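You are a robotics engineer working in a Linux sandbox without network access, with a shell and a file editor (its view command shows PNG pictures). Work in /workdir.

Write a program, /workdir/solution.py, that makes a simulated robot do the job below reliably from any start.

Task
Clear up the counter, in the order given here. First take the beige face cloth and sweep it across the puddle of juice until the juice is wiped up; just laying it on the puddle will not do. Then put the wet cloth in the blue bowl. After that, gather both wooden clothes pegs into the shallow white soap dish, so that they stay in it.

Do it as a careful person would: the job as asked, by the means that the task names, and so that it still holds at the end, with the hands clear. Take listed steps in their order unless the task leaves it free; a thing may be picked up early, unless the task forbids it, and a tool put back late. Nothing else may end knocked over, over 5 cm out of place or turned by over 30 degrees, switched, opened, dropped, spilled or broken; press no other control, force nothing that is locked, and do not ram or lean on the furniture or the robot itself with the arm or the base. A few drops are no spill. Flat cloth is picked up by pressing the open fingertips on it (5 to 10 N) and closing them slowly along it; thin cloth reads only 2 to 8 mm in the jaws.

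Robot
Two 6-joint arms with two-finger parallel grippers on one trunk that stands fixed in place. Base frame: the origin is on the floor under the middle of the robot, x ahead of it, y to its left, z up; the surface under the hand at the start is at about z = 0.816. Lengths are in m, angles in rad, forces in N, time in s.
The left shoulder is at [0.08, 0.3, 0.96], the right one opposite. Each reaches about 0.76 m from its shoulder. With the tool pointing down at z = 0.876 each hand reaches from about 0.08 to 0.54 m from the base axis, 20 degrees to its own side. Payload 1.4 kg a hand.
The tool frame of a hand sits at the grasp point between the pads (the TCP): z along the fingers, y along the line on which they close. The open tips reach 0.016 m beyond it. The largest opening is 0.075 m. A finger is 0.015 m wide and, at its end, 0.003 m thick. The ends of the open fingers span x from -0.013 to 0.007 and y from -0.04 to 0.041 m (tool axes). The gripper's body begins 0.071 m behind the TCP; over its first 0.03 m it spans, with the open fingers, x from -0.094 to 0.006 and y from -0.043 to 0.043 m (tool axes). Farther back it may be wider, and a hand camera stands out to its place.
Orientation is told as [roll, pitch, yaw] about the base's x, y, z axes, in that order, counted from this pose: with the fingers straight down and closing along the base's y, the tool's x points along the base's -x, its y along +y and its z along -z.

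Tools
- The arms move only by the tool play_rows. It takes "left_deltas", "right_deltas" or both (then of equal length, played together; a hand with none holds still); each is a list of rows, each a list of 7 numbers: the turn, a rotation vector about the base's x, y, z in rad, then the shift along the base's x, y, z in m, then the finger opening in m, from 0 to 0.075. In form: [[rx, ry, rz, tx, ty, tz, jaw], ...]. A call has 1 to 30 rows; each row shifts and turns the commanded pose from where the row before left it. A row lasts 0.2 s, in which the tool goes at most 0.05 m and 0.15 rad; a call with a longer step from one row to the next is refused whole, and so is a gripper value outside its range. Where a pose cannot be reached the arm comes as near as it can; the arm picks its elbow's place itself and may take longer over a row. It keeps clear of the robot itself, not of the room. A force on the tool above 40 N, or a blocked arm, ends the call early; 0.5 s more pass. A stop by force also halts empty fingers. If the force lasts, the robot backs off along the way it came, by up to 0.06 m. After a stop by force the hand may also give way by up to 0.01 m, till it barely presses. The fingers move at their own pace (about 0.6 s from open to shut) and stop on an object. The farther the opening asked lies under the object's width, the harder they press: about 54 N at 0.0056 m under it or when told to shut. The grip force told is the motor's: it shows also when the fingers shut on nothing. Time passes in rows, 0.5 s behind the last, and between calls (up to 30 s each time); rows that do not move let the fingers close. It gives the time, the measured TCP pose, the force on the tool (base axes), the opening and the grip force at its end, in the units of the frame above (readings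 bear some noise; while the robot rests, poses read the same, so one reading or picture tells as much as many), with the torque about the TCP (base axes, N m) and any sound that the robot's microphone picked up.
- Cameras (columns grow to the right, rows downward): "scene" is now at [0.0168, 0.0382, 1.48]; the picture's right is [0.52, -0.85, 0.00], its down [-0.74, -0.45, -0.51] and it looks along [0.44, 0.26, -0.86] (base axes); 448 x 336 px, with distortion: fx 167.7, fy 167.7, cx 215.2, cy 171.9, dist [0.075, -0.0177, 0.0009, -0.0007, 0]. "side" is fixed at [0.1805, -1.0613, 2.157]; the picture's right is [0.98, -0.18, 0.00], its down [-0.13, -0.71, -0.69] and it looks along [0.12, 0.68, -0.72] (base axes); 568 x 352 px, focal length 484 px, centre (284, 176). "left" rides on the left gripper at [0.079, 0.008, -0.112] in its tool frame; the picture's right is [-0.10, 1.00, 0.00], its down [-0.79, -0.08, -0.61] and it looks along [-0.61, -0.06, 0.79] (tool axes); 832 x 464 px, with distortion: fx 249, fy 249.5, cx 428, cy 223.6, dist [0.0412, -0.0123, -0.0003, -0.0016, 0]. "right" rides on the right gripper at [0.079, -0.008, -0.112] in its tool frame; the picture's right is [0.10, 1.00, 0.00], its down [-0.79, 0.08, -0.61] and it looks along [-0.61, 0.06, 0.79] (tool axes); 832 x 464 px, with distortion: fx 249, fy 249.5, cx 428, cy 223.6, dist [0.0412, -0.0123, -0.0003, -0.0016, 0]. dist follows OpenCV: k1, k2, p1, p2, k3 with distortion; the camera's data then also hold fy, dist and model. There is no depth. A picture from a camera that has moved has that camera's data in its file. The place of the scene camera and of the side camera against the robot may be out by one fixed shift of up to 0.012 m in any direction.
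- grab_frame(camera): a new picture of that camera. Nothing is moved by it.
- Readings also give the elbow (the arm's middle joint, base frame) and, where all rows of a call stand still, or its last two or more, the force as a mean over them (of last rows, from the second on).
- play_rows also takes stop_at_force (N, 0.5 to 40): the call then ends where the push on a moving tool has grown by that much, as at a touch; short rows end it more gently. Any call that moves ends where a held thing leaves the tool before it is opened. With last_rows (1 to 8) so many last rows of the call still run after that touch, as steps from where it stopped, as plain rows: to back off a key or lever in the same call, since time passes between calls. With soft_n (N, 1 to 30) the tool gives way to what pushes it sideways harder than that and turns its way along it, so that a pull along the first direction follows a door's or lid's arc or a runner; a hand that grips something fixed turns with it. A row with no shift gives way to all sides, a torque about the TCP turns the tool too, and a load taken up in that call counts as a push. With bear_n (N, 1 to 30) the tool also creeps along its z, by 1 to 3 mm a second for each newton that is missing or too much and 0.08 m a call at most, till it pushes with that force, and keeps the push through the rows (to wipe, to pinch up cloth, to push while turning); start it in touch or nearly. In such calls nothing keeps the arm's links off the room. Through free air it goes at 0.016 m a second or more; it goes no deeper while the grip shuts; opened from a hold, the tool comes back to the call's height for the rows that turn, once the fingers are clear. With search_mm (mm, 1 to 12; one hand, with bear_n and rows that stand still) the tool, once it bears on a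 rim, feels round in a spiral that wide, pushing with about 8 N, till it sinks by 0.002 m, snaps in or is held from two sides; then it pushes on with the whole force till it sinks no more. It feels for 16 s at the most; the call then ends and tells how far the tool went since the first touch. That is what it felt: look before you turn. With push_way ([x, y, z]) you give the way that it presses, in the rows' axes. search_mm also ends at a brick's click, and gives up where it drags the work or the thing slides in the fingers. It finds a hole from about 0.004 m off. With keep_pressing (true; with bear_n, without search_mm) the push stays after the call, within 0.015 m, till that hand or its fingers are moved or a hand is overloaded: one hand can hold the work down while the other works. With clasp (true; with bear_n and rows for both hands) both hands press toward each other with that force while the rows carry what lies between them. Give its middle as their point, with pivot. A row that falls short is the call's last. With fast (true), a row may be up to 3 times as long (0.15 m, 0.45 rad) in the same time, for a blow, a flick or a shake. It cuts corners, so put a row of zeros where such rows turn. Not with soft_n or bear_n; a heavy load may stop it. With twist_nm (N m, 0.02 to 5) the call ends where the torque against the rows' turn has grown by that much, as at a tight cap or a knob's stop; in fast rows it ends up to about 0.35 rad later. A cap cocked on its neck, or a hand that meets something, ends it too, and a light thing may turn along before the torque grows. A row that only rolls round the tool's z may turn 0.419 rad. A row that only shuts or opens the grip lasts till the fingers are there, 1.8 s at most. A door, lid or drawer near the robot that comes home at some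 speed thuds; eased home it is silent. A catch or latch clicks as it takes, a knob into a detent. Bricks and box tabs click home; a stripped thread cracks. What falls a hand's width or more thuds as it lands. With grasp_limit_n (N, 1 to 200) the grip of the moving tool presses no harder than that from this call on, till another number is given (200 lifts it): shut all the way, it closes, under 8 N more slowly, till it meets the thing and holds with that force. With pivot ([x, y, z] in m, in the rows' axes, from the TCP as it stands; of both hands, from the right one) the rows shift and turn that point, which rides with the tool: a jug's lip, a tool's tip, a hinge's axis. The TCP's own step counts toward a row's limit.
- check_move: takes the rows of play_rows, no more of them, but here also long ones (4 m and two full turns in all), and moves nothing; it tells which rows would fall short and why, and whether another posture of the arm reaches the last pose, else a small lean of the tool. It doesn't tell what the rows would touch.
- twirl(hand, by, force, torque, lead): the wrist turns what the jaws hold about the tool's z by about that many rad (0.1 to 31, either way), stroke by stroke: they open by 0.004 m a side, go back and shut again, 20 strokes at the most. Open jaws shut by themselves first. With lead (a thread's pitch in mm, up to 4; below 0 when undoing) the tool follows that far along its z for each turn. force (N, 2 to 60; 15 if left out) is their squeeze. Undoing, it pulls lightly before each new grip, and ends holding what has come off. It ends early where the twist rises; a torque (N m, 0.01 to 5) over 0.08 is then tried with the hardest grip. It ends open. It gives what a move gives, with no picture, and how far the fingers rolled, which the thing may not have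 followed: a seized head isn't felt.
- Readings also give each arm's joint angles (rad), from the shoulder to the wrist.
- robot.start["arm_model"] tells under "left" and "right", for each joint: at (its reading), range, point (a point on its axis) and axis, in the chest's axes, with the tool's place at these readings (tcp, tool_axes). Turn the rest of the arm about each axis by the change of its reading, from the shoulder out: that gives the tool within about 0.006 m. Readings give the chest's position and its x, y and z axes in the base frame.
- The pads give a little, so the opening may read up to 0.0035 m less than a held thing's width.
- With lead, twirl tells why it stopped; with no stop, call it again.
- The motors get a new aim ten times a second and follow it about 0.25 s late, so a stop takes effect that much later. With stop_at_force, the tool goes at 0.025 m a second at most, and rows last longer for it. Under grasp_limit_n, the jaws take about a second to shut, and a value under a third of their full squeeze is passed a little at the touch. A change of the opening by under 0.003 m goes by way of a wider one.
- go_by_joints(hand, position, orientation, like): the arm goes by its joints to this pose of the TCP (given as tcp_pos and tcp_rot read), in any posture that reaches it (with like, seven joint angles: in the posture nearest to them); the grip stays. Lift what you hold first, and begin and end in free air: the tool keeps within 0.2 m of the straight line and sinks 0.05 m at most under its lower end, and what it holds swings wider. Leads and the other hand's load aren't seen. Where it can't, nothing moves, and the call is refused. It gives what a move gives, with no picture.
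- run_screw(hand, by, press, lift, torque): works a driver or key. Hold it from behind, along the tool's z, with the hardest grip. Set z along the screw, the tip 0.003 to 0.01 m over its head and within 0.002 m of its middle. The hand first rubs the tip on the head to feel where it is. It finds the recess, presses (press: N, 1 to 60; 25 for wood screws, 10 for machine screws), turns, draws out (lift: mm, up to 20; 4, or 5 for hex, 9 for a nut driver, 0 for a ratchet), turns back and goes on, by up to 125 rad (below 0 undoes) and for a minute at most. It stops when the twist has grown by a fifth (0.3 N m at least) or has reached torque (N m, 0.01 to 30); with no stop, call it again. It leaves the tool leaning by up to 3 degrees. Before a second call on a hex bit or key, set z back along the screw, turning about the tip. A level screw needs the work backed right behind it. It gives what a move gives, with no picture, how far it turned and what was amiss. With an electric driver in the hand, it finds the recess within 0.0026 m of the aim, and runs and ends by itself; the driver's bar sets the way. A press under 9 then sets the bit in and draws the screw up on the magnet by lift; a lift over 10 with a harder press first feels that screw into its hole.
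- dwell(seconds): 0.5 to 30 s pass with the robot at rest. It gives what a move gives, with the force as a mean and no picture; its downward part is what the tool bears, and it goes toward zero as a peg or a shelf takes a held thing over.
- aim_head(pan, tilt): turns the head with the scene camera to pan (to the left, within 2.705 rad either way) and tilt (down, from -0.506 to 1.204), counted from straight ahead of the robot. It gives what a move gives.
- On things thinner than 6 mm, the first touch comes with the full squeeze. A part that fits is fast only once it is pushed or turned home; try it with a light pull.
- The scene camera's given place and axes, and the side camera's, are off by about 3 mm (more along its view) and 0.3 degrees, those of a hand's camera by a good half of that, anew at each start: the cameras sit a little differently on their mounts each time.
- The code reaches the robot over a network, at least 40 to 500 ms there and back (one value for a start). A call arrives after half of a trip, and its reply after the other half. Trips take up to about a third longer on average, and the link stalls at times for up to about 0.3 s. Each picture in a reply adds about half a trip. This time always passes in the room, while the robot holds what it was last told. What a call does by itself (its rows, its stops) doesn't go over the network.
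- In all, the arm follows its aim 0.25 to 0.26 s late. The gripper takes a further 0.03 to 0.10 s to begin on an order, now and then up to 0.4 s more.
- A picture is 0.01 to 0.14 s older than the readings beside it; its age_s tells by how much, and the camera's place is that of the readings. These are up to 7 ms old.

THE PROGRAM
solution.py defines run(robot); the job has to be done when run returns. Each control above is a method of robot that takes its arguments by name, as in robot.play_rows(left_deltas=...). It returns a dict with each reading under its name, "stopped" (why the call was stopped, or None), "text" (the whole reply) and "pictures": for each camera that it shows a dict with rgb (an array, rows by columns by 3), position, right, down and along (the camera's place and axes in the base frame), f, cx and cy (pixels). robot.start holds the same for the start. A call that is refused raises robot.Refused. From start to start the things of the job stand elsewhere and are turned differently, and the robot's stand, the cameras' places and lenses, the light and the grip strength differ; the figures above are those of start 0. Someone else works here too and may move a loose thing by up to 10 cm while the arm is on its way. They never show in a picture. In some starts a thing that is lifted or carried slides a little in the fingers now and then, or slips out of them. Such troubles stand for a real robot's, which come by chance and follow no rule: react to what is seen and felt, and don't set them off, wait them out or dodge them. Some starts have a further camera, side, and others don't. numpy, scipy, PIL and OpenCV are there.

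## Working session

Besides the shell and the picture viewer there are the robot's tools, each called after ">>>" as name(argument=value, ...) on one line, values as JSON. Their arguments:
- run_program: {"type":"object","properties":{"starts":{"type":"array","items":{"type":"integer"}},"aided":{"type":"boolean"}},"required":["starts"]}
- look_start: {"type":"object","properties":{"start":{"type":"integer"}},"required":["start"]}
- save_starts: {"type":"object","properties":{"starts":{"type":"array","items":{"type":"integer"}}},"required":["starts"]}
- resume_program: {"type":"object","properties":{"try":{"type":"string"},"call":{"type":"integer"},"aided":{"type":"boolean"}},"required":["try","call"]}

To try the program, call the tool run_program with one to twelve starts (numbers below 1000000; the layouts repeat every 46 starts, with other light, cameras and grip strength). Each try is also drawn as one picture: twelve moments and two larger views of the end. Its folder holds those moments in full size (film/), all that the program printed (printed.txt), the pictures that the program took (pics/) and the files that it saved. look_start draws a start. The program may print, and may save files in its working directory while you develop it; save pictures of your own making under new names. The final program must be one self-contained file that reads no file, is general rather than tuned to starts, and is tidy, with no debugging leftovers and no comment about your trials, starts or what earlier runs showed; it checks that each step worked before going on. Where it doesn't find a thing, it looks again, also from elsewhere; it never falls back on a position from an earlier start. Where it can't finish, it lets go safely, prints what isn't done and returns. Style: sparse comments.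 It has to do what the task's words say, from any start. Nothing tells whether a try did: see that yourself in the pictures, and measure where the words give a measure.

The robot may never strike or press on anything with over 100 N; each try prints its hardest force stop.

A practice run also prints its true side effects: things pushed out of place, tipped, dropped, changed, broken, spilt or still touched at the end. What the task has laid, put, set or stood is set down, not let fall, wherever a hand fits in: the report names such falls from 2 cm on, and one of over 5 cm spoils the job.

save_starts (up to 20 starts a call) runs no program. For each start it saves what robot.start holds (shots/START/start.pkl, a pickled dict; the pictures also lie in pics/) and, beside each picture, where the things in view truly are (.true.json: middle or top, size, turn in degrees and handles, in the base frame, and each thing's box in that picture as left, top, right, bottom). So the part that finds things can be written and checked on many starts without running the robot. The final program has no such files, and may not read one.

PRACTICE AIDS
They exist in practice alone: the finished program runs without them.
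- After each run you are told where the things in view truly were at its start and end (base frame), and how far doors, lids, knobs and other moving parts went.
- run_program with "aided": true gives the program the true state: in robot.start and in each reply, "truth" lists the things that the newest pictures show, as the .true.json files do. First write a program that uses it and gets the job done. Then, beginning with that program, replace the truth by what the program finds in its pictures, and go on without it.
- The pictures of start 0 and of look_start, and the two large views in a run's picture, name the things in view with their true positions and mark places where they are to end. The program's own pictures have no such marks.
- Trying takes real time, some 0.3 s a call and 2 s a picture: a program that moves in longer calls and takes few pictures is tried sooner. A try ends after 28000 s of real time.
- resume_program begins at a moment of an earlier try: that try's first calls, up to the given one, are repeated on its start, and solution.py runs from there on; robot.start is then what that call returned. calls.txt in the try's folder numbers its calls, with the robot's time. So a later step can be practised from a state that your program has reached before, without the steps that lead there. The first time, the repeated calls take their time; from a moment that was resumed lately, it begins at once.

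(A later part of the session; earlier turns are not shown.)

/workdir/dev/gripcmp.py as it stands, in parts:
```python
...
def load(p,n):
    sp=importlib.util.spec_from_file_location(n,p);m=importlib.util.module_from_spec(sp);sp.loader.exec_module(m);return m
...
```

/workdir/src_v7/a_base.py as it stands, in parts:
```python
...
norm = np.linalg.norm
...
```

View /workdir/dev/a.png

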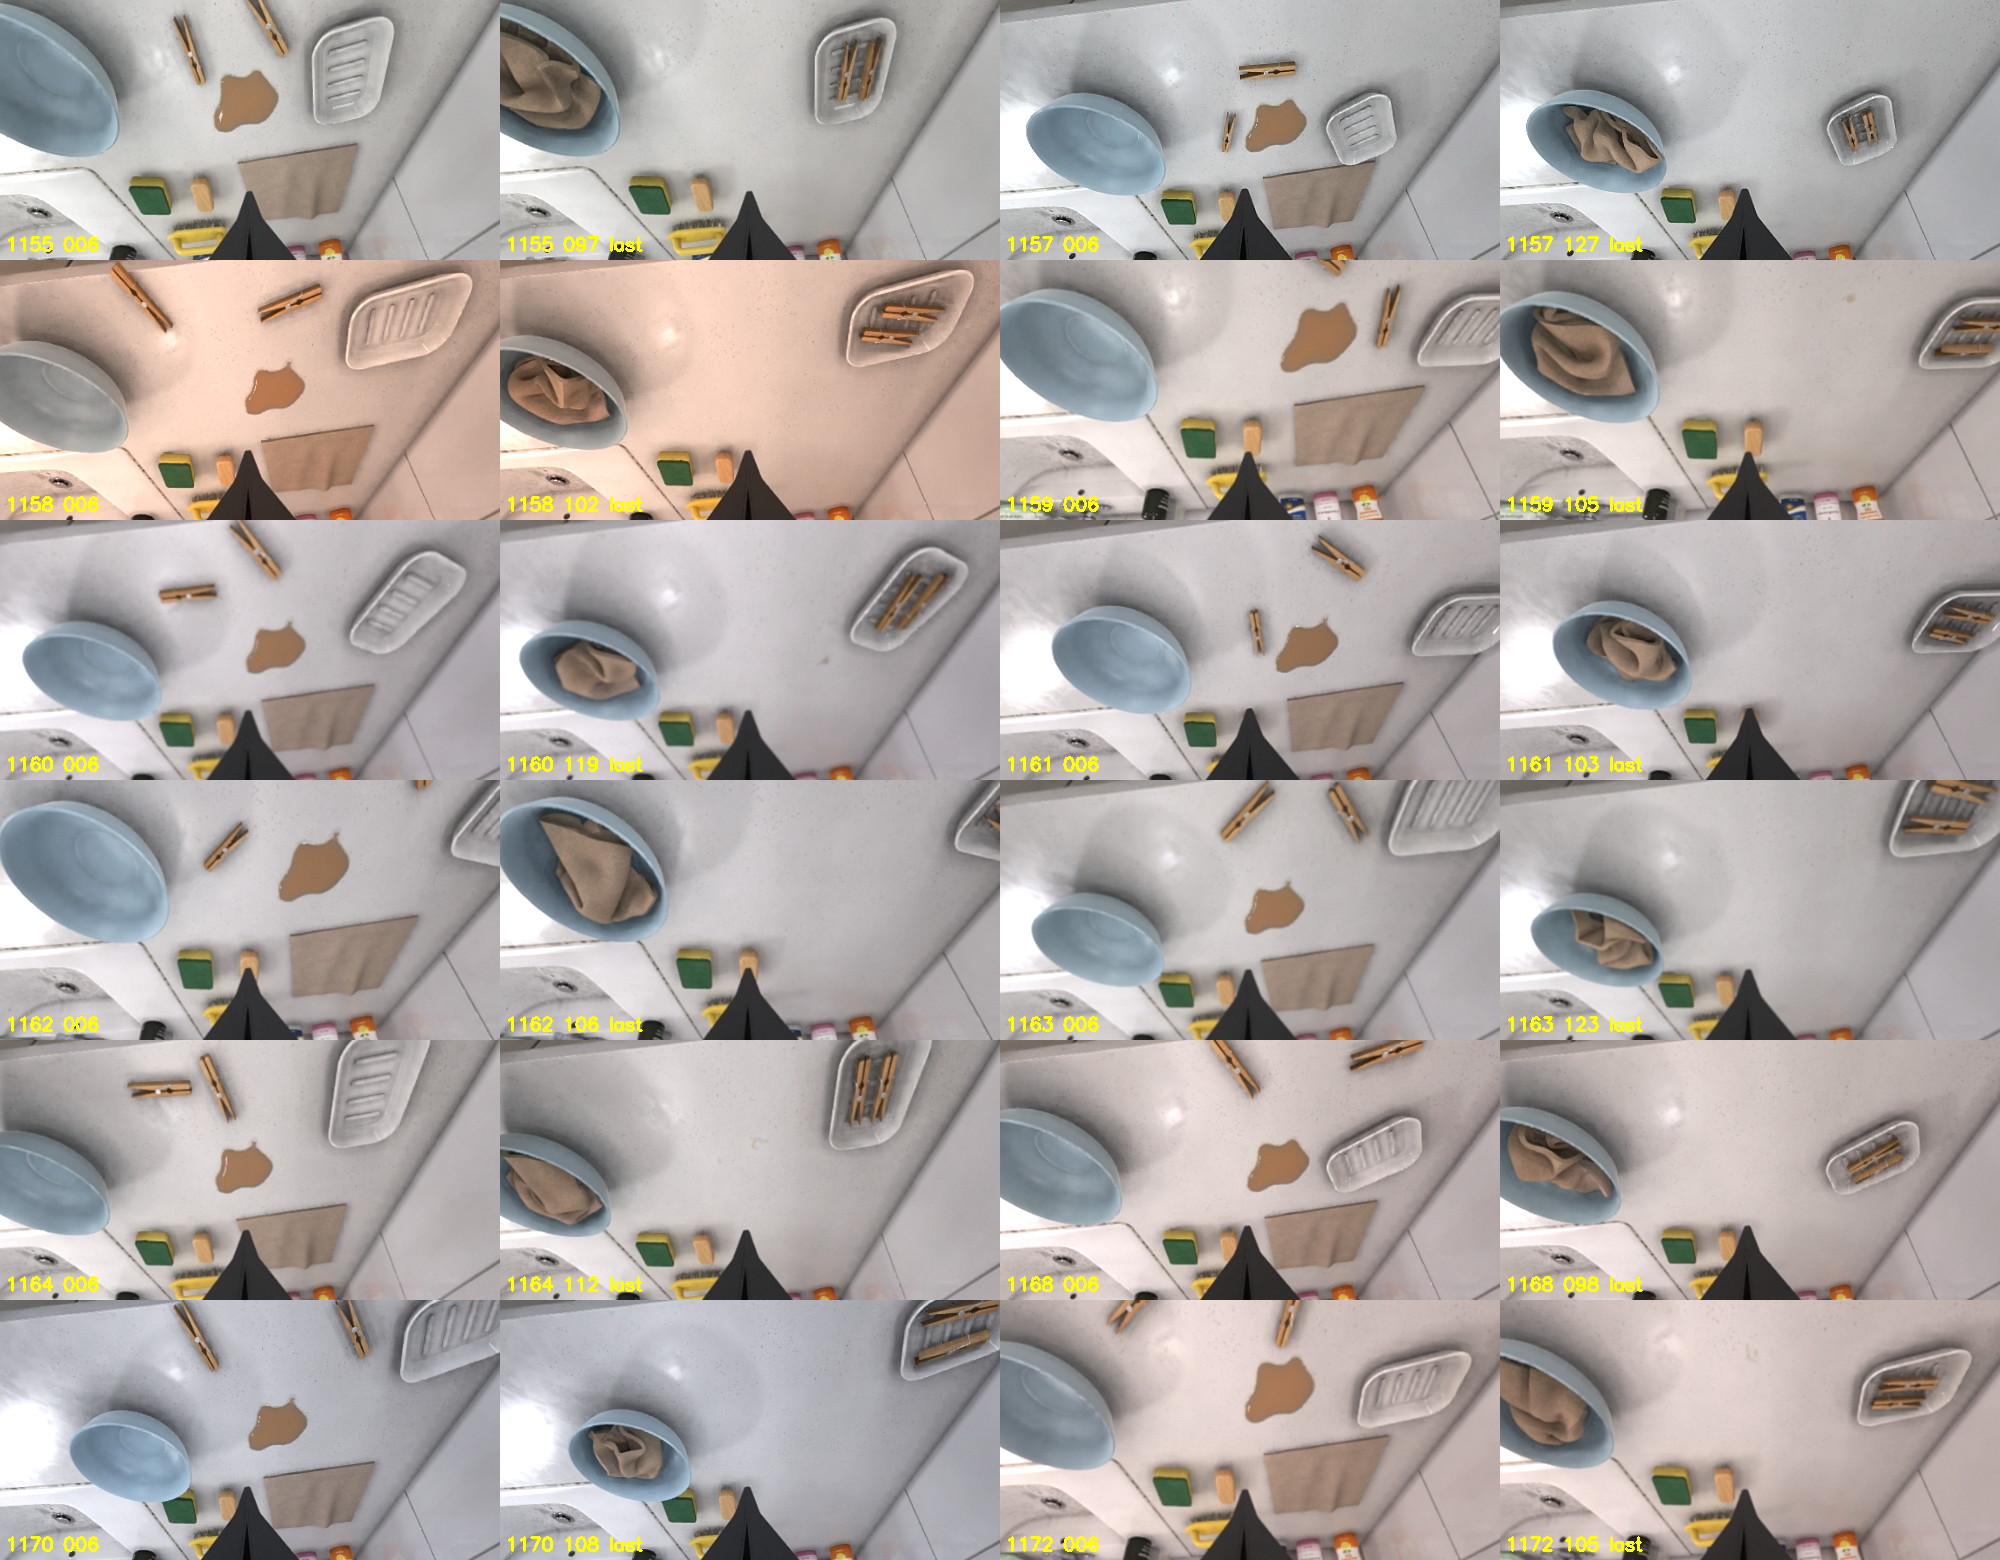

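View /workdir/dev/b.png

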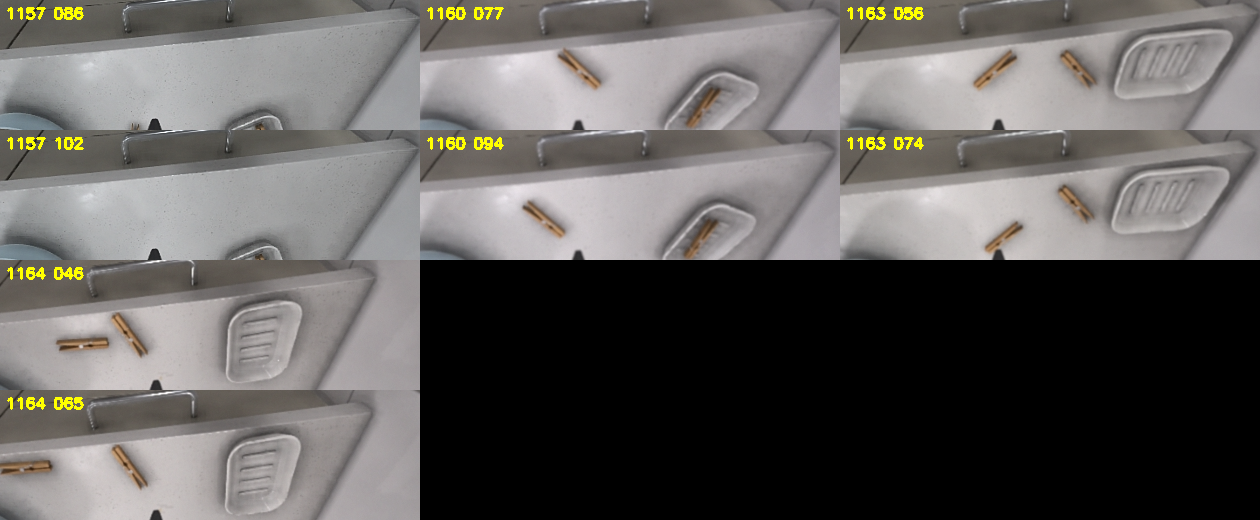

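```bash
cd /workdir && cat dev/ba.py && grep -n "def \|^[A-Z_]* =" solution.py | head -200
```

```text
import cv2, numpy as np, glob, sys, json
ds=sorted(d for p in sys.argv[2:] for d in glob.glob('/workdir/runs/'+p+'*'))
tiles=[]
for d in ds:
    fs=[f for f in sorted(glob.glob(d+'/pics/*_left.png')) if not f.endswith('000_left.png')]
    first=fs[1]
    p0=np.array(json.load(open(first[:-4]+'.json'))['position'])
    same=[f for f in fs[2:] if np.linalg.norm(np.array(json.load(open(f[:-4]+'.json'))['position'])-p0)<0.02]
    row=[]
    for f in (first,same[-1]):
        im=cv2.imread(f)[0:260,180:680].copy()
        im=np.clip(im.astype(float)*175/np.median(im),0,255).astype(np.uint8)
        cv2.putText(im,d[-4:]+' '+f[-12:-9]+(' last' if f==fs[-1] else ''),(5,250),0,0.6,(0,255,255),2)
        row.append(im)
    tiles.append(np.hstack(row))
if len(tiles)%2: tiles.append(np.zeros_like(tiles[0]))
cv2.imwrite(sys.argv[1],np.vstack([np.hstack(tiles[i:i+2]) for i in range(0,len(tiles),2)]))
16:COUNTER = 0.816
21:WORK_AREA = (0.28, 0.98, -0.32, 0.68)
22:PEG_AREA = (0.26, 0.76, -0.32, 0.68)
23:DOWN = np.diag([-1.0, 1.0, -1.0])
24:UP = np.array([0.0, 0.0, 1.0])
33:def turn(vector):
37:def turn_between(start, end):
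41:def heading(angle):
45:def at(xy, height):
49:def attitude(yaw, lean=0.0, bank=0.0):
54:def hand_parts(opening):
67:    def __init__(self, model, chest):
79:    def forward(self, q):
88:    def solve(self, pos, rot, guess=None):
103:    def bearing(self, pos):
108:    def __init__(self, picture):
116:    def project(self, points):
127:    def rays(self, pixels):
133:    def outline(self, points):
138:    def edge_planes(self, hidden):
156:    def __init__(self):
160:    def add(self, normals, weights, wrist_axes):
182:    def rotation(self, wrist_axes):
186:def disc(size):
191:def morph(mask, operation, size):
195:def grow(mask, size):
199:def blobs(mask, least):
205:def depth_inside(mask):
212:    def __init__(self, camera, hidden, cast=None):
223:    def plan(self, height, area=WORK_AREA, cell=0.002):
226:    def raised(self, xy, height):
235:    def __init__(self, view, height, area, cell):
244:    def sample(self, image):
247:    def cells(self, length):
250:    def blobs(self, mask, area):
254:def around(xy, reach):
261:    def __init__(self, robot):
269:    def take_pose(self):
273:    def pos(self):
277:    def read_rot(self):
281:    def fix(self):
285:    def wrist_axes(self):
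289:    def goal(self):
293:    def opening(self):
296:    def aim(self, pos, rot):
305:    def reaches(self, pos, rot):
308:    def leaned(self, pos, rot):
317:    def posture(self, pos, rot):
325:    def rotation(self, pos, posture):
328:    def course(self, poses, step):
340:    def play(self, rows):
352:    def follow(self, course, jaw=None):
362:    def move(self, *poses, step=0.015):
365:    def shift(self, offset, step=0.01):
369:    def approach(self, pos, rot, tolerance=0.003):
376:    def press(self, depth, give):
383:    def set_jaw(self, *openings):
386:    def view(self, picture):
399:    def look(self):
409:def dish_distance(points, angle, middle=0):
417:def kernel_grid(reach, cell):
422:def match(image, kernel):
426:def peak(plan, score):
431:def tinted(plan, least):
436:def find_dish(view, area=WORK_AREA, least=0.6):
455:def find_bowl(view):
470:def peg_distance(points, peg):
476:def spine(peg):
480:def alike(first, second):
484:def apart(peg, others):
488:def fit_pegs(points):
501:def lift_of(view, dish, points):
510:def find_pegs(view, dish, area=PEG_AREA):
540:def find_puddle(view):
551:def find_wall(view):
559:def find_cloth(view, height=0.003, area=WORK_AREA):
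569:def still_lies(before, now, spot):
575:def find_juice(view, puddle, pegs, held=None):
593:def find_held(view, pos):
600:def sideways_hang(view, pos, yaw):
607:def find_stowed(view, bowl):
615:def find_overhang(view, bowl):
623:def find_clutter(view):
630:def lattice(*spans):
634:BODY = np.r_[lattice((-0.094, 0.006), (-0.044, 0.044), (-0.101, -0.071)),
637:PAD = np.array([-0.003, 0.0, 0.012])
639:LOAD = PAD + lattice((-0.04, 0.04), (0, 0), (0, 0))
647:def finger_points(opening):
653:def tips_at(xy, height, rot, opening=0.0):
661:    def __init__(self, arm):
666:    def shift_dish(self, dish):
672:    def sort_pegs(self, view, dish):
678:    def wrist_side(self, pos, rot):
683:    def clearance(self, pos, rot, opening, dish=True, pegs=()):
697:def plan_route(hand, room, pos, rot, height, step):
724:def plan_pinch(hand, room, cloth):
744:def dish_gap(dish, peg):
748:def nudge(peg, dish, end, yaw):
757:def plan_stroke(hand, room, juice):
786:def plan_drop(hand, room, hold, slide):
817:def swing_of(hand, xy, yaw):
821:def plan_grip(hand, room, peg, others):
851:def dish_may_move(room, dish, others):
860:def plan_draw(hand, room, peg, others):
888:def plan_shove(hand, room, peg, others, tries):
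912:LOOKOUTS = [((0.32, 0.22, 1.04), 0, 12), ((0.39, 0.20, 1.08), 0, 22), ((0.49, 0.30, 1.03), 0, 30),
922:    def __init__(self, robot):
930:    def work(self, step, done, tries):
945:    def holding(self):
948:    def shut(self, openings, spare, height):
956:    def let_go(self):
971:    def travel(self, pos, rot, height=0.14, step=0.03, jaw=None):
974:    def carry(self, *poses, step=0.02):
978:    def check_hold(self):
982:    def miss(self, name, xy):
988:    def look_from(self, lookout, height=0.14):
997:    def seek(self, find, name, height):
1005:    def survey(self):
1041:    def judge_cloth(self, views):
1053:    def stowed(self):
1056:    def cloth_done(self):
1059:    def pegs_done(self):
1062:    def use_cloth(self):
1071:    def pinch_on_counter(self):
1082:    def pinch_in_bowl(self):
1089:    def pinch(self, spot, rot, height):
1099:    def wipe(self):
1106:    def sweep(self, juice):
1118:    def juice_left(self):
1132:    def dip(self):
1152:    def stow(self):
1166:    def release_cloth(self):
1182:    def move_peg(self):
1204:    def touch_down(self, xy, height, rot):
1210:    def free_peg(self, peg):
1224:    def pick_peg(self, xy, height, rot):
1237:    def lay_peg(self, grip):
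1261:def run(robot):
```

```bash
cd /workdir && sed -n '536,628p;750,786p;905,1269p' solution.py
```

```text
                    pegs.append(Peg(view.raised(peg.xy, own - lift), peg.angle, own))
    return pegs


def find_puddle(view):
    """Points that cover the roundest patch of juice colour."""
    plan = view.plan(0)
    juice = morph(tinted(plan, 0.33), cv2.MORPH_CLOSE, 5)
    for blob in plan.blobs(morph(juice, cv2.MORPH_OPEN, plan.cells(0.024)), 0.002):
        narrow, wide = np.sqrt(np.linalg.eigvalsh(np.cov(plan.xy[blob].T)))
        if 0.013 < narrow and wide < 2 * narrow and np.std(plan.light[blob]) < 0.16 and plan.seen[grow(blob, 5)].all():
            return plan.xy[juice & grow(blob, 7)]
    return None


def find_wall(view):
    """The y of the shaded line where the counter meets the wall on the left."""
    plan = view.plan(0, (0.4, 0.65, 0.3, 0.75))
    dip = cv2.GaussianBlur(plan.light, (0, 0), 8) - cv2.GaussianBlur(plan.light, (0, 0), 1.5)
    profile = np.median(np.where(grow(~plan.seen, 21), 0, dip), axis=0)
    return plan.ys[np.argmax(profile)] if profile.max() > 0.07 else None


def find_cloth(view, height=0.003, area=WORK_AREA):
    """The plan and, in it, the largest broad patch of beige."""
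    plan = view.plan(height, area)
    beige = tinted(plan, 0.12) & (plan.light < np.percentile(plan.light[plan.seen], 80) - 0.12)
    for blob in plan.blobs(morph(morph(beige, cv2.MORPH_CLOSE, 3), cv2.MORPH_OPEN, plan.cells(0.03)), 0.003):
        if np.percentile(plan.warm[blob], 40) < 0.42:
            return Cloth(plan, blob)
    return None


def still_lies(before, now, spot):
    """Whether a second sight of the cloth has its outline around the spot where the first had it."""
    both = (norm(now.plan.xy - spot, axis=2) < 0.09) & before.plan.seen & now.plan.seen
    return (before.mask & now.mask & both).sum() > 0.7 * ((before.mask | now.mask) & both).sum()


def find_juice(view, puddle, pegs, held=None):
    """Points near the puddle's place that still show juice, and the share of that place in sight."""
    plan = view.plan(0, around(puddle.mean(0), 0.2))
    gap = cKDTree(puddle).query(plan.xy)[0]
    clear = plan.seen if held is None else plan.seen & ~grow(plan.sample(held) > 0, 5)
    juice, nearby = np.zeros_like(clear), clear & (gap < 0.1)
    if nearby.any():
        light, warm = np.median(plan.light[nearby]), np.percentile(plan.warm[nearby], 40)
        stains = [morph(clear & tinted(plan, warm + least), cv2.MORPH_OPEN, 3) for least in (0.06, 0.12)]
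        for blob in blobs(stains[0], 1) + blobs(stains[1], 1):
            solid = np.percentile(plan.light[blob], 10) < light - 0.57 and np.std(plan.light[blob]) > 0.14
            if not solid and gap[blob].min() < 0.04:
                juice |= blob & (gap < 0.06)
    for peg in pegs:
        juice &= peg_distance(plan.xy, peg) > 0.008
    return plan.xy[juice], clear[gap < 0.025].mean()


def find_held(view, pos):
    """The pixels of what hangs from the fingertips."""
    beige = morph((view.layers[..., 1] > 0.08) & ~view.hidden, cv2.MORPH_OPEN, 5)
    column = view.camera.outline(pos + list(product((-0.025, 0.025), (-0.025, 0.025), (0, -0.1))))
    return np.any([blob for blob in blobs(beige, 200) if blob[column].any()] + [np.zeros_like(column)], axis=0)


def sideways_hang(view, pos, yaw):
    """How far to one side of the fingers the middle of the cloth hangs."""
    plan, side = view.plan(pos[2] - COUNTER - 0.12, around(pos, 0.15)), heading(yaw + np.pi / 2)
    across = (plan.xy[plan.sample(find_held(view, pos)) > 0.5] - pos[:2]) @ side
    return side * np.clip(np.percentile(across, [2, 98]).mean() if len(across) else 0, -0.02, 0.02)


def find_stowed(view, bowl):
    """Points of the cloth in or over the bowl, at the height of its rim."""
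    plan = view.plan(bowl.rim, around(bowl.xy, 0.2))
    inner = norm(plan.xy - bowl.xy, axis=2) < BOWL_RADIUS - 0.015
    beige = morph(tinted(plan, 0.08), cv2.MORPH_OPEN, 5)
    return plan.xy[np.any([blob for blob in plan.blobs(beige, 3e-4) if blob[inner].any()] + [inner & False], axis=0)]


def find_overhang(view, bowl):
    """The direction in which cloth hangs over the half of the rim that faces the camera, if any does."""
    offsets = find_stowed(view, bowl) - bowl.xy
    facing = offsets @ (view.camera.position[:2] - bowl.xy) > 0
    outside = offsets[facing & (norm(offsets, axis=1) > BOWL_RADIUS + 0.003)]
    return outside.mean(0) / norm(outside.mean(0)) if len(outside) > 60 else None


def find_clutter(view):
    """Points of the counter that coloured or dark things cover."""
    plan = view.plan(0, cell=0.005)
    odd = (np.abs(plan.warm) > 0.3) | (np.abs(plan.yellow) > 0.12)
    return plan.xy[morph(odd & plan.seen, cv2.MORPH_OPEN, plan.cells(0.025))]

    offsets = spine(peg) - end
    ahead, beside = offsets @ heading(yaw), np.abs(offsets @ heading(yaw + np.pi / 2))
    push = np.max(np.clip(ahead + 0.025, 0, 0.05) * np.clip(2 - beside / 0.03, 0, 1))
    closing = min(dish_gap(dish, peg), 0.025) - dish_gap(dish, peg._replace(xy=peg.xy - push * heading(yaw)))
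    return push * np.cos(yaw) + 2 * max(closing, 0)


def plan_stroke(hand, room, juice):
    """Start, end and tool rotation of a stroke over the main patch that keeps the trailing cloth off other things."""
    juice = juice[max(cKDTree(juice).query_ball_point(juice[::3], 0.06), key=len)]
    trail = lattice((0, 1), (-0.065, 0.065))[::3]
    clutter = cKDTree(np.r_[room.clutter, [[9, 9]]])
    options = []
    for yaw, slant in product(deg(np.arange(-90, 91, 10)), (0, -0.012, 0.012)):
        back, side = heading(yaw), heading(yaw + np.pi / 2)
        line = side * (np.mean(np.percentile(juice @ side, [3, 97])) + slant)
        start = line + back * ((juice @ back).max() + 0.02)
        end = line + back * ((juice @ back).min() - 0.03)
        front = end - 0.025 * back
        swept = front + trail[:, :1] * (start + 0.12 * back - front) + trail[:, 1:] * side
        cost = 4 * np.mean(dish_distance(swept, room.dish.angle, room.dish.xy) < 0)
        cost += 4 * np.mean(norm(swept - room.bowl.xy, axis=1) < BOWL_RADIUS)
        cost += 4 * np.mean(swept[:, 1] > room.wall) + 2 * np.mean(clutter.query(swept)[0] < 0.008)
        for peg in room.pegs:
            cost += 3 * np.mean(peg_distance(swept, peg) < 0.006) + 10 * nudge(peg, room.dish, end, yaw)
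            cost += 6 * max(0, 0.015 - peg_distance(np.linspace(start, end, 20), peg).min())
        options.append((cost + 0.08 * abs(yaw) + 3 * abs(slant), yaw, start, end))
    for _, yaw, start, end in sorted(options, key=lambda option: option[0]):
        for lean, bank in product((28, 36, 18), (0, -12, 12)):
            rot = attitude(yaw, deg(lean), deg(bank))
            places = [tips_at(xy, 0.004, rot) for xy in np.linspace(start, end, 5)]
            if all(room.clearance(pos, rot, 0.005) > 0.008 and hand.reaches(pos, rot) for pos in places):
                return start, end, rot
    raise Setback("no stroke over the juice is in reach")


def plan_drop(hand, room, hold, slide):
                cost = (0.3 + tries) * abs(offset) + 0.1 * abs(detour) - min(*gaps, 0.003)
                options.append((cost, Push(entry, start - 0.2 * detour * side, end - 0.2 * detour * side, 0, rot)))
        if options:
            return min(options, key=lambda option: option[0])[1]
    raise Setback("a peg can't be got at where it lies")


LOOKOUTS = [((0.32, 0.22, 1.04), 0, 12), ((0.39, 0.20, 1.08), 0, 22), ((0.49, 0.30, 1.03), 0, 30),
            ((0.38, 0.02, 1.04), -15, 20), ((0.33, 0.33, 1.04), 0, 14), ((0.42, 0.14, 1.02), 25, 25)]
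CLOTH_CLEAR, CLOTH_OVER_BOWL, CLOTH_FREE = 0.25, 0.32, 0.06
FEW_DROPS, TRACE = 8, 0.04

# where the load can be set down, the opening that frees it, and the height at which to carry it there
Rest = namedtuple("Rest", "pos rot jaw height")


class Job:
    def __init__(self, robot):
        self.robot, self.hand = robot, Hand(robot)
        self.room = Room(self.hand.arm)
        self.rest = Rest(*self.hand.goal, 0.04, 0.14)
        self.setbacks, self.strokes, self.stowings, self.pushes = 0, 0, 0, 0
        self.surveyed, self.wiped, self.in_bowl, self.missed = False, False, 0, []
        self.hand.view(robot.start["pictures"]["left"])

    def work(self, step, done, tries):
        """Look, and take the step anew until a look shows that it is done."""
        for left in range(tries, -1, -1):
            try:
                if not self.surveyed:
                    self.survey()
                if done() or not left:
                    return
                self.surveyed = False
                step()
            except (Setback, self.robot.Refused, ValueError, IndexError) as trouble:
                print(f"Setback: {trouble}")
                self.setbacks += 1
                self.let_go()

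    def holding(self):
        return self.hand.jaw == 0 and self.hand.opening > 0.0012

    def shut(self, openings, spare, height):
        """Close the fingers fully, even after a stop, and note where the load can be set back down."""
        pos, rot = self.hand.goal
        self.rest = Rest(pos + spare * UP, rot, self.hand.jaw, height)
        with suppress(Setback):  # a fold that is still forming may be reported as lost
            self.hand.set_jaw(*openings)
        self.hand.set_jaw(0)

    def let_go(self):
        """Set down whatever is still held, where it lay or else right below, and draw the hand up."""
        hand, rest = self.hand, self.rest
        for pos, rot, height in ((rest.pos, rest.rot, rest.height), (at(hand.pos, 0.03), hand.goal[1], 0.14)):
            with suppress(Setback, self.robot.Refused):
                if self.holding() and norm(pos - hand.pos) > 0.02:
                    self.travel(pos, rot, height, step=0.02)
                break
        with suppress(Setback, self.robot.Refused):
            hand.set_jaw(hand.jaw or (rest.jaw if self.holding() else 0.012))
        with suppress(Setback, self.robot.Refused):
            hand.move((at(hand.target, max(0.14, hand.target[2] - COUNTER)), hand.goal[1]))
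        if norm(hand.target - hand.pos) > 0.015:
            hand.take_pose()

    def travel(self, pos, rot, height=0.14, step=0.03, jaw=None):
        self.hand.follow(plan_route(self.hand, self.room, pos, rot, height, step), jaw)

    def carry(self, *poses, step=0.02):
        self.hand.move(*poses, step=step)
        self.check_hold()

    def check_hold(self):
        if not self.holding():
            raise Setback("the load slipped out of the fingers")

    def miss(self, name, xy):
        """A close look failed: call for a new survey, unless one has since shown the thing at that place."""
        if all(norm(xy - earlier) > 0.012 for earlier in self.missed):
            self.missed.append(xy)
            raise Setback(f"the {name} is not seen where it was")

    def look_from(self, lookout, height=0.14):
        place, yaw, lean = lookout
        self.travel(np.maximum(place, at((-1, -1), height)), attitude(deg(yaw), deg(lean)), height)
        if self.hand.jaw:
            self.hand.set_jaw(0)
        view = self.hand.look()
        self.hand.cast = self.hand.cast or view.cast
        return view

    def seek(self, find, name, height):
        for lookout in LOOKOUTS:
            found = find(self.look_from(lookout, height))
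            self.check_hold()
            if found:
                return found
        raise Setback(f"the {name} is not in sight")

    def survey(self):
        """Look the counter over from one place after another until everything is accounted for."""
        room, views, dishes, bowls, loose = self.room, [], [], [], []
        room.cloth, room.laid = None, []
        for lookout in LOOKOUTS:
            view = self.look_from(lookout)
            if self.holding():
                raise Setback("something clings to the fingers")
            views.append(view)
            dish, bowl = find_dish(view), find_bowl(view)
            dishes, bowls = dishes + [dish] * bool(dish), bowls + [bowl] * bool(bowl)
            room.dish = max(dishes, key=lambda seen: seen.score, default=room.dish)
            room.bowl = max(bowls, key=lambda seen: seen.score, default=room.bowl)
            room.wall = room.wall or find_wall(view)
            pegs, laid = room.sort_pegs(view, dish if dish and norm(dish.xy - room.dish.xy) < 0.02 else room.dish)
            room.laid = max(laid if dish else laid[:1], room.laid, key=len)
            loose += [peg for peg in pegs if apart(peg, loose)]
            room.pegs = [peg for peg in loose if apart(peg, room.laid)]
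            cloths = filter(None, [room.cloth, find_cloth(view)])
            room.cloth = max(cloths, key=lambda seen: seen.mask.sum(), default=None)
            room.puddle = find_puddle(view) if room.puddle is None else room.puddle
            if len(views) > 1 and room.bowl and room.puddle is not None:
                cloth_clear = self.judge_cloth(views)
                if cloth_clear and dishes and bowls and room.wall and len(room.pegs + room.laid) > 1:
                    break
        for name in ("dish", "bowl", "wall", "puddle"):
            if getattr(room, name) is None:
                raise Setback(f"the {name} is not in sight")
        room.front = min(room.front, *(thing.xy[0] for thing in (room.dish, room.bowl, *room.pegs)))
        if room.dish_home is None or norm(room.dish.xy - room.dish_home) > 0.045:
            room.dish_home = room.dish.xy
        if not self.strokes:
            clutter = find_clutter(views[min(2, len(views) - 1)])
            room.clutter = clutter[cKDTree(room.puddle).query(clutter)[0] > 0.015]
        self.surveyed = True

    def judge_cloth(self, views):
        """Note how much of the cloth lies in the bowl and whether the juice is gone; tell if the views suffice."""
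        room = self.room
        points = np.concatenate([find_stowed(view, room.bowl) for view in views[:2]])
        self.in_bowl = np.mean(norm(points - room.bowl.xy, axis=1) < BOWL_RADIUS + 0.008) if len(points) > 600 else 0
        sights = (find_juice(view, room.puddle, room.pegs + room.laid) for view in views)
        juice, share = max(sights, key=lambda sight: sight[1])
        clean = len(juice) < TRACE * len(room.puddle)
        self.wiped = self.strokes > 0 and clean and share > 0.8
        room.juice = room.puddle if not self.strokes else [] if clean else juice
        return share > 0.95 if self.in_bowl > 0.35 else room.cloth and len(views) > 2

    def stowed(self):
        return self.in_bowl > (0.93 if self.stowings < 3 else 0.7)

    def cloth_done(self):
        return self.wiped and self.stowed()

    def pegs_done(self):
        return len(self.room.laid) > 1 and not self.room.pegs

    def use_cloth(self):
        if self.in_bowl > 0.35:
            self.pinch_in_bowl()
        else:
            self.pinch_on_counter()
        if self.in_bowl <= 0.35 or not self.wiped:
            self.wipe()
        self.stow()

    def pinch_on_counter(self):
        hand, room = self.hand, self.room
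        if room.cloth is None:
            raise Setback("the cloth is not in sight")
        spot, rot = plan_pinch(hand, room, room.cloth)
        self.travel(tips_at(spot - 0.03 * heading(hand.arm.bearing(spot)), 0.075, rot), rot, jaw=CLOTH_FREE)
        cloth = find_cloth(hand.look())
        if cloth is None or not still_lies(room.cloth, cloth, spot):
            self.miss("cloth", spot)
        self.pinch(spot, rot, 0.018)

    def pinch_in_bowl(self):
        hand, spot = self.hand, self.room.bowl.xy
        rot = attitude(hand.arm.bearing(spot), deg(10))
        rot = hand.leaned(tips_at(spot, 0.05, rot), rot)
        self.travel(tips_at(spot, 0.13, rot), rot, jaw=0.05)
        self.pinch(spot, rot, 0.04)

    def pinch(self, spot, rot, height):
        hand = self.hand
        hand.approach(tips_at(spot, height, rot), rot, 0.005)
        hand.press(0.03, 0.021)
        self.shut(np.linspace(hand.jaw, 0, 9)[1:], 0.03, CLOTH_CLEAR)
        if not self.holding():
            raise Setback("the fingers shut without the cloth")
        hand.shift(0.03 * UP)
        self.carry((at(hand.target, CLOTH_CLEAR + height - 0.018), rot), step=0.015)

    def wipe(self):
        juice = self.room.juice if len(self.room.juice) else self.juice_left()
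        for _ in range(5):
            if len(juice) >= FEW_DROPS:
                self.sweep(juice)
                juice = self.juice_left()

    def sweep(self, juice):
        """Lower the cloth behind the juice and draw it across in a zigzag."""
        start, end, rot = plan_stroke(self.hand, self.room, juice)
        back = (start - end) / norm(start - end)
        line = np.linspace(start, end, int(norm(start - end) / 0.02) + 2)
        line[1:-1] += np.outer(0.02 * (-1) ** np.arange(len(line) - 2), [-back[1], back[0]])
        self.carry((at(start, CLOTH_CLEAR), rot))
        self.carry((tips_at(start + 0.01 * back, 0.06, rot), rot), (tips_at(start, 0.012, rot), rot), step=0.015)
        self.strokes += 1
        self.carry(*[(tips_at(xy, 0.005, rot), rot) for xy in line], step=0.008)
        self.carry((tips_at(end + 0.01 * back, 0.08, rot), rot), (at(end + 0.05 * back, CLOTH_CLEAR), rot), step=0.015)

    def juice_left(self):
        """Hold the cloth aside and look at the puddle's place."""
        hand, room = self.hand, self.room
        aside = np.minimum(room.puddle.mean(0) + [-0.095, 0.17], [np.inf, room.wall - 0.115])
        for yaw in (0, 20):
            self.carry((at(aside, CLOTH_CLEAR), attitude(deg(yaw), deg(14))))
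            view = hand.look()
            pegs = room.sort_pegs(view, room.dish)[0]
            room.pegs = pegs + [peg for peg in room.pegs if apart(peg, pegs)]
            juice, share = find_juice(view, room.puddle, room.pegs, find_held(view, hand.pos))
            if share > 0.85 or len(juice) >= FEW_DROPS:
                break
        return juice

    def dip(self):
        """Hang the cloth into the bowl, making sure of the bowl's place; return the spot and the rotation."""
        hand, room, confirmed = self.hand, self.room, False
        self.carry((at(hand.target, CLOTH_OVER_BOWL - 0.02), hand.goal[1]))
        for _ in range(4):
            yaw = hand.arm.bearing(room.bowl.xy)
            over, rot = room.bowl.xy - 0.025 * heading(yaw), attitude(yaw, deg(20))
            self.carry((at(over, CLOTH_OVER_BOWL), rot))
            offset = sideways_hang(hand.look(), hand.pos, yaw)
            self.carry((at(over - offset, CLOTH_OVER_BOWL - 0.02), rot), (at(over - offset, 0.145), rot), step=0.012)
            bowl = find_bowl(hand.look())
            found = bowl and norm(bowl.xy - room.bowl.xy) < 0.03
            if found or confirmed:
                room.bowl = bowl if found else room.bowl
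                return room.bowl.xy - 0.02 * heading(yaw) - offset / 2, rot
            self.carry((at(over, CLOTH_OVER_BOWL), rot))
            before, room.bowl = room.bowl, self.seek(find_bowl, "bowl", CLOTH_OVER_BOWL - 0.02)
            confirmed = norm(before.xy - room.bowl.xy) < 0.025
        raise Setback("the bowl keeps changing its place")

    def stow(self):
        """Let the cloth down into the bowl, draw in what hangs over the rim, and open only once it rests."""
        hand, room = self.hand, self.room
        spot, rot = self.dip()
        self.carry((at(spot, 0.06), rot), step=0.012)
        for height in (0.15, 0.19, 0.23):
            outward = find_overhang(hand.look(), room.bowl)
            if outward is None:
                break
            spot = room.bowl.xy - 0.02 * outward
            self.carry((at(spot - 0.025 * outward, height), rot), (at(spot, 0.06), rot), step=0.012)
        self.stowings += 1
        self.release_cloth()

    def release_cloth(self):
        """Open wide, rise, and feel whether the cloth has come along; if so, lower it again and shake it off."""
        hand = self.hand
        pos, rot = hand.goal
        self.rest = Rest(pos, rot, CLOTH_FREE, CLOTH_OVER_BOWL - 0.02)
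        for shakes in (0, 3, 6):
            hand.set_jaw(CLOTH_FREE, CLOTH_FREE)
            if shakes:
                hand.move(*[(at(pos, 0.11), rot), (at(pos, 0.075), rot)] * shakes, step=0.04)
            hand.move((at(pos, 0.17), rot))
            hand.set_jaw(0)
            if not self.holding():
                return
            hand.move((pos, rot))
        raise Setback("the cloth clings to the fingers")

    def move_peg(self):
        hand, room = self.hand, self.room
        if not room.pegs:
            raise Setback("a peg is not in sight")
        room.pegs.sort(key=lambda peg: -peg.lift)
        peg = room.pegs.pop((self.setbacks + self.pushes // 3) % len(room.pegs))
        for _ in range(3):
            grip = plan_grip(hand, room, peg, room.pegs)
            if grip is None:
                return self.free_peg(peg)
            rot, slide = turn(grip.yaw * UP) @ grip.hold, grip.slide * heading(grip.yaw)
            self.travel(tips_at(peg.xy + slide, 0.075 + peg.lift, rot, grip.opening), rot, 0.12, jaw=grip.opening)
            found = find_pegs(hand.look(), room.dish, around(peg.xy, 0.12))
            found = [seen for seen in found if norm(seen.xy - peg.xy) < 0.035 and apart(seen, room.pegs + room.laid)]
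            if not found:
                self.miss("peg", peg.xy)
            before, peg = peg, min(found, key=lambda seen: norm(seen.xy - peg.xy), default=peg)
            if alike(peg, before):
                break
        self.pick_peg(peg.xy + slide, peg.lift, rot)
        self.lay_peg(grip)

    def touch_down(self, xy, height, rot):
        """Bring the fingertips exactly over xy, then down until they bear on what is at about that height."""
        hand = self.hand
        hand.approach(tips_at(xy, height + 0.016, rot, hand.jaw), rot)
        hand.press(hand.pos[2] - tips_at(xy, height - 0.007, rot, min(hand.jaw, PEG_WIDTH))[2], 0.013)

    def free_peg(self, peg):
        """Make room for the fingers: draw the dish off the peg, or else shove the peg itself."""
        hand, room = self.hand, self.room
        draw = dish_gap(room.dish, peg) < 0.025 and self.pushes % 3 < 2
        push = plan_draw(hand, room, peg, room.pegs) if draw else None
        entry, start, end, height, rot = push or plan_shove(hand, room, peg, room.pegs, self.pushes)
        self.pushes += 1
        self.travel(tips_at(entry, 0.07, rot), rot, 0.12, jaw=0.004)
        self.touch_down(entry, height, rot)
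        hand.shift(np.r_[start - entry, 0.006], 0.005)
        hand.shift(np.r_[end - start, 0], 0.005)
        hand.shift(np.r_[entry - start + 0.008 * (start - end) / norm(start - end), 0])
        hand.shift(0.05 * UP)

    def pick_peg(self, xy, height, rot):
        hand, room = self.hand, self.room
        self.touch_down(xy, height, rot)
        self.shut((0.02, 0), 0.006, 0.14)
        off_rim = dish_distance(xy, room.dish.angle, room.dish.xy) > 0.03
        one = 0.0085 < hand.opening < (0.0155 if off_rim else 0.0135)
        both = 0.02 < hand.opening < 0.025 and off_rim and not room.laid
        if not (one or both):
            hand.set_jaw(*[min(hand.opening + 0.015, 0.075)] * 2)
            raise Setback("the fingers did not shut on the peg alone")
        hand.shift(0.05 * UP)
        self.check_hold()

    def lay_peg(self, grip):
        hand, room, confirmed = self.hand, self.room, False
        for _ in range(4):
            plan = plan_drop(hand, room, grip.hold, grip.slide)
            if plan is None:
                raise Setback("the dish is out of reach")
            _, spot, rot = plan
            self.travel(tips_at(spot, 0.07, rot), rot, 0.11, step=0.02)
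            self.check_hold()
            before, dish = room.dish, find_dish(hand.look(), around(spot, 0.22), 0.42)
            found = dish and alike(dish, before)
            if found or confirmed:
                break
            room.shift_dish(self.seek(find_dish, "dish", 0.14))
            confirmed = alike(room.dish, before)
        else:
            raise Setback("the dish keeps changing its place")
        hand.approach(tips_at(spot + dish.xy - before.xy if found else spot, 0.03, rot), rot)
        hand.press(0.024, 0.011)
        self.rest = Rest(*hand.goal, hand.opening + 0.011, 0.14)
        hand.set_jaw(self.rest.jaw, self.rest.jaw)
        hand.shift(0.05 * UP)


def run(robot):
    job = Job(robot)
    job.work(job.use_cloth, job.cloth_done, 7)
    if job.strokes and job.in_bowl > 0.5:
        job.work(job.move_peg, job.pegs_done, 12)
    for done, failing in ((job.wiped, "the juice is not wiped up"), (job.stowed(), "the cloth is not in the bowl"),
                          (job.pegs_done(), "the pegs are not both in the dish")):
        if not done:
            print(f"Not done: {failing}")
```

```bash
cd /workdir && cat > dev/zoomres.py <<'E'
import cv2, numpy as np, glob, sys, json
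tiles=[]
for s in sys.argv[2:]:
    d=glob.glob('/workdir/runs/'+s)[0]
    fs=[f for f in sorted(glob.glob(d+'/pics/*_left.png')) if not f.endswith('000_left.png')]
    first=fs[1]
    p0=np.array(json.load(open(first[:-4]+'.json'))['position'])
    same=[f for f in fs[2:] if np.linalg.norm(np.array(json.load(open(f[:-4]+'.json'))['position'])-p0)<0.02]
    row=[]
    for f in (first,same[-1]):
        im=cv2.imread(f)[15:175,380:580].copy()
        im=np.clip(im.astype(float)*175/np.median(im),0,255).astype(np.uint8)
        im=cv2.resize(im,None,fx=2.4,fy=2.4,interpolation=cv2.INTER_CUBIC)
        cv2.putText(im,d[-4:]+' '+f[-12:-9],(5,370),0,0.6,(0,255,255),2)
        row.append(im)
    tiles.append(np.hstack(row))
if len(tiles)%2: tiles.append(np.zeros_like(tiles[0]))
cv2.imwrite(sys.argv[1],np.vstack([np.hstack(tiles[i:i+2]) for i in range(0,len(tiles),2)]))
E
python3 dev/zoomres.py dev/a.png 049_start1159 049_start1160 049_start1164 049_start1172
```

```text
(no output)
```

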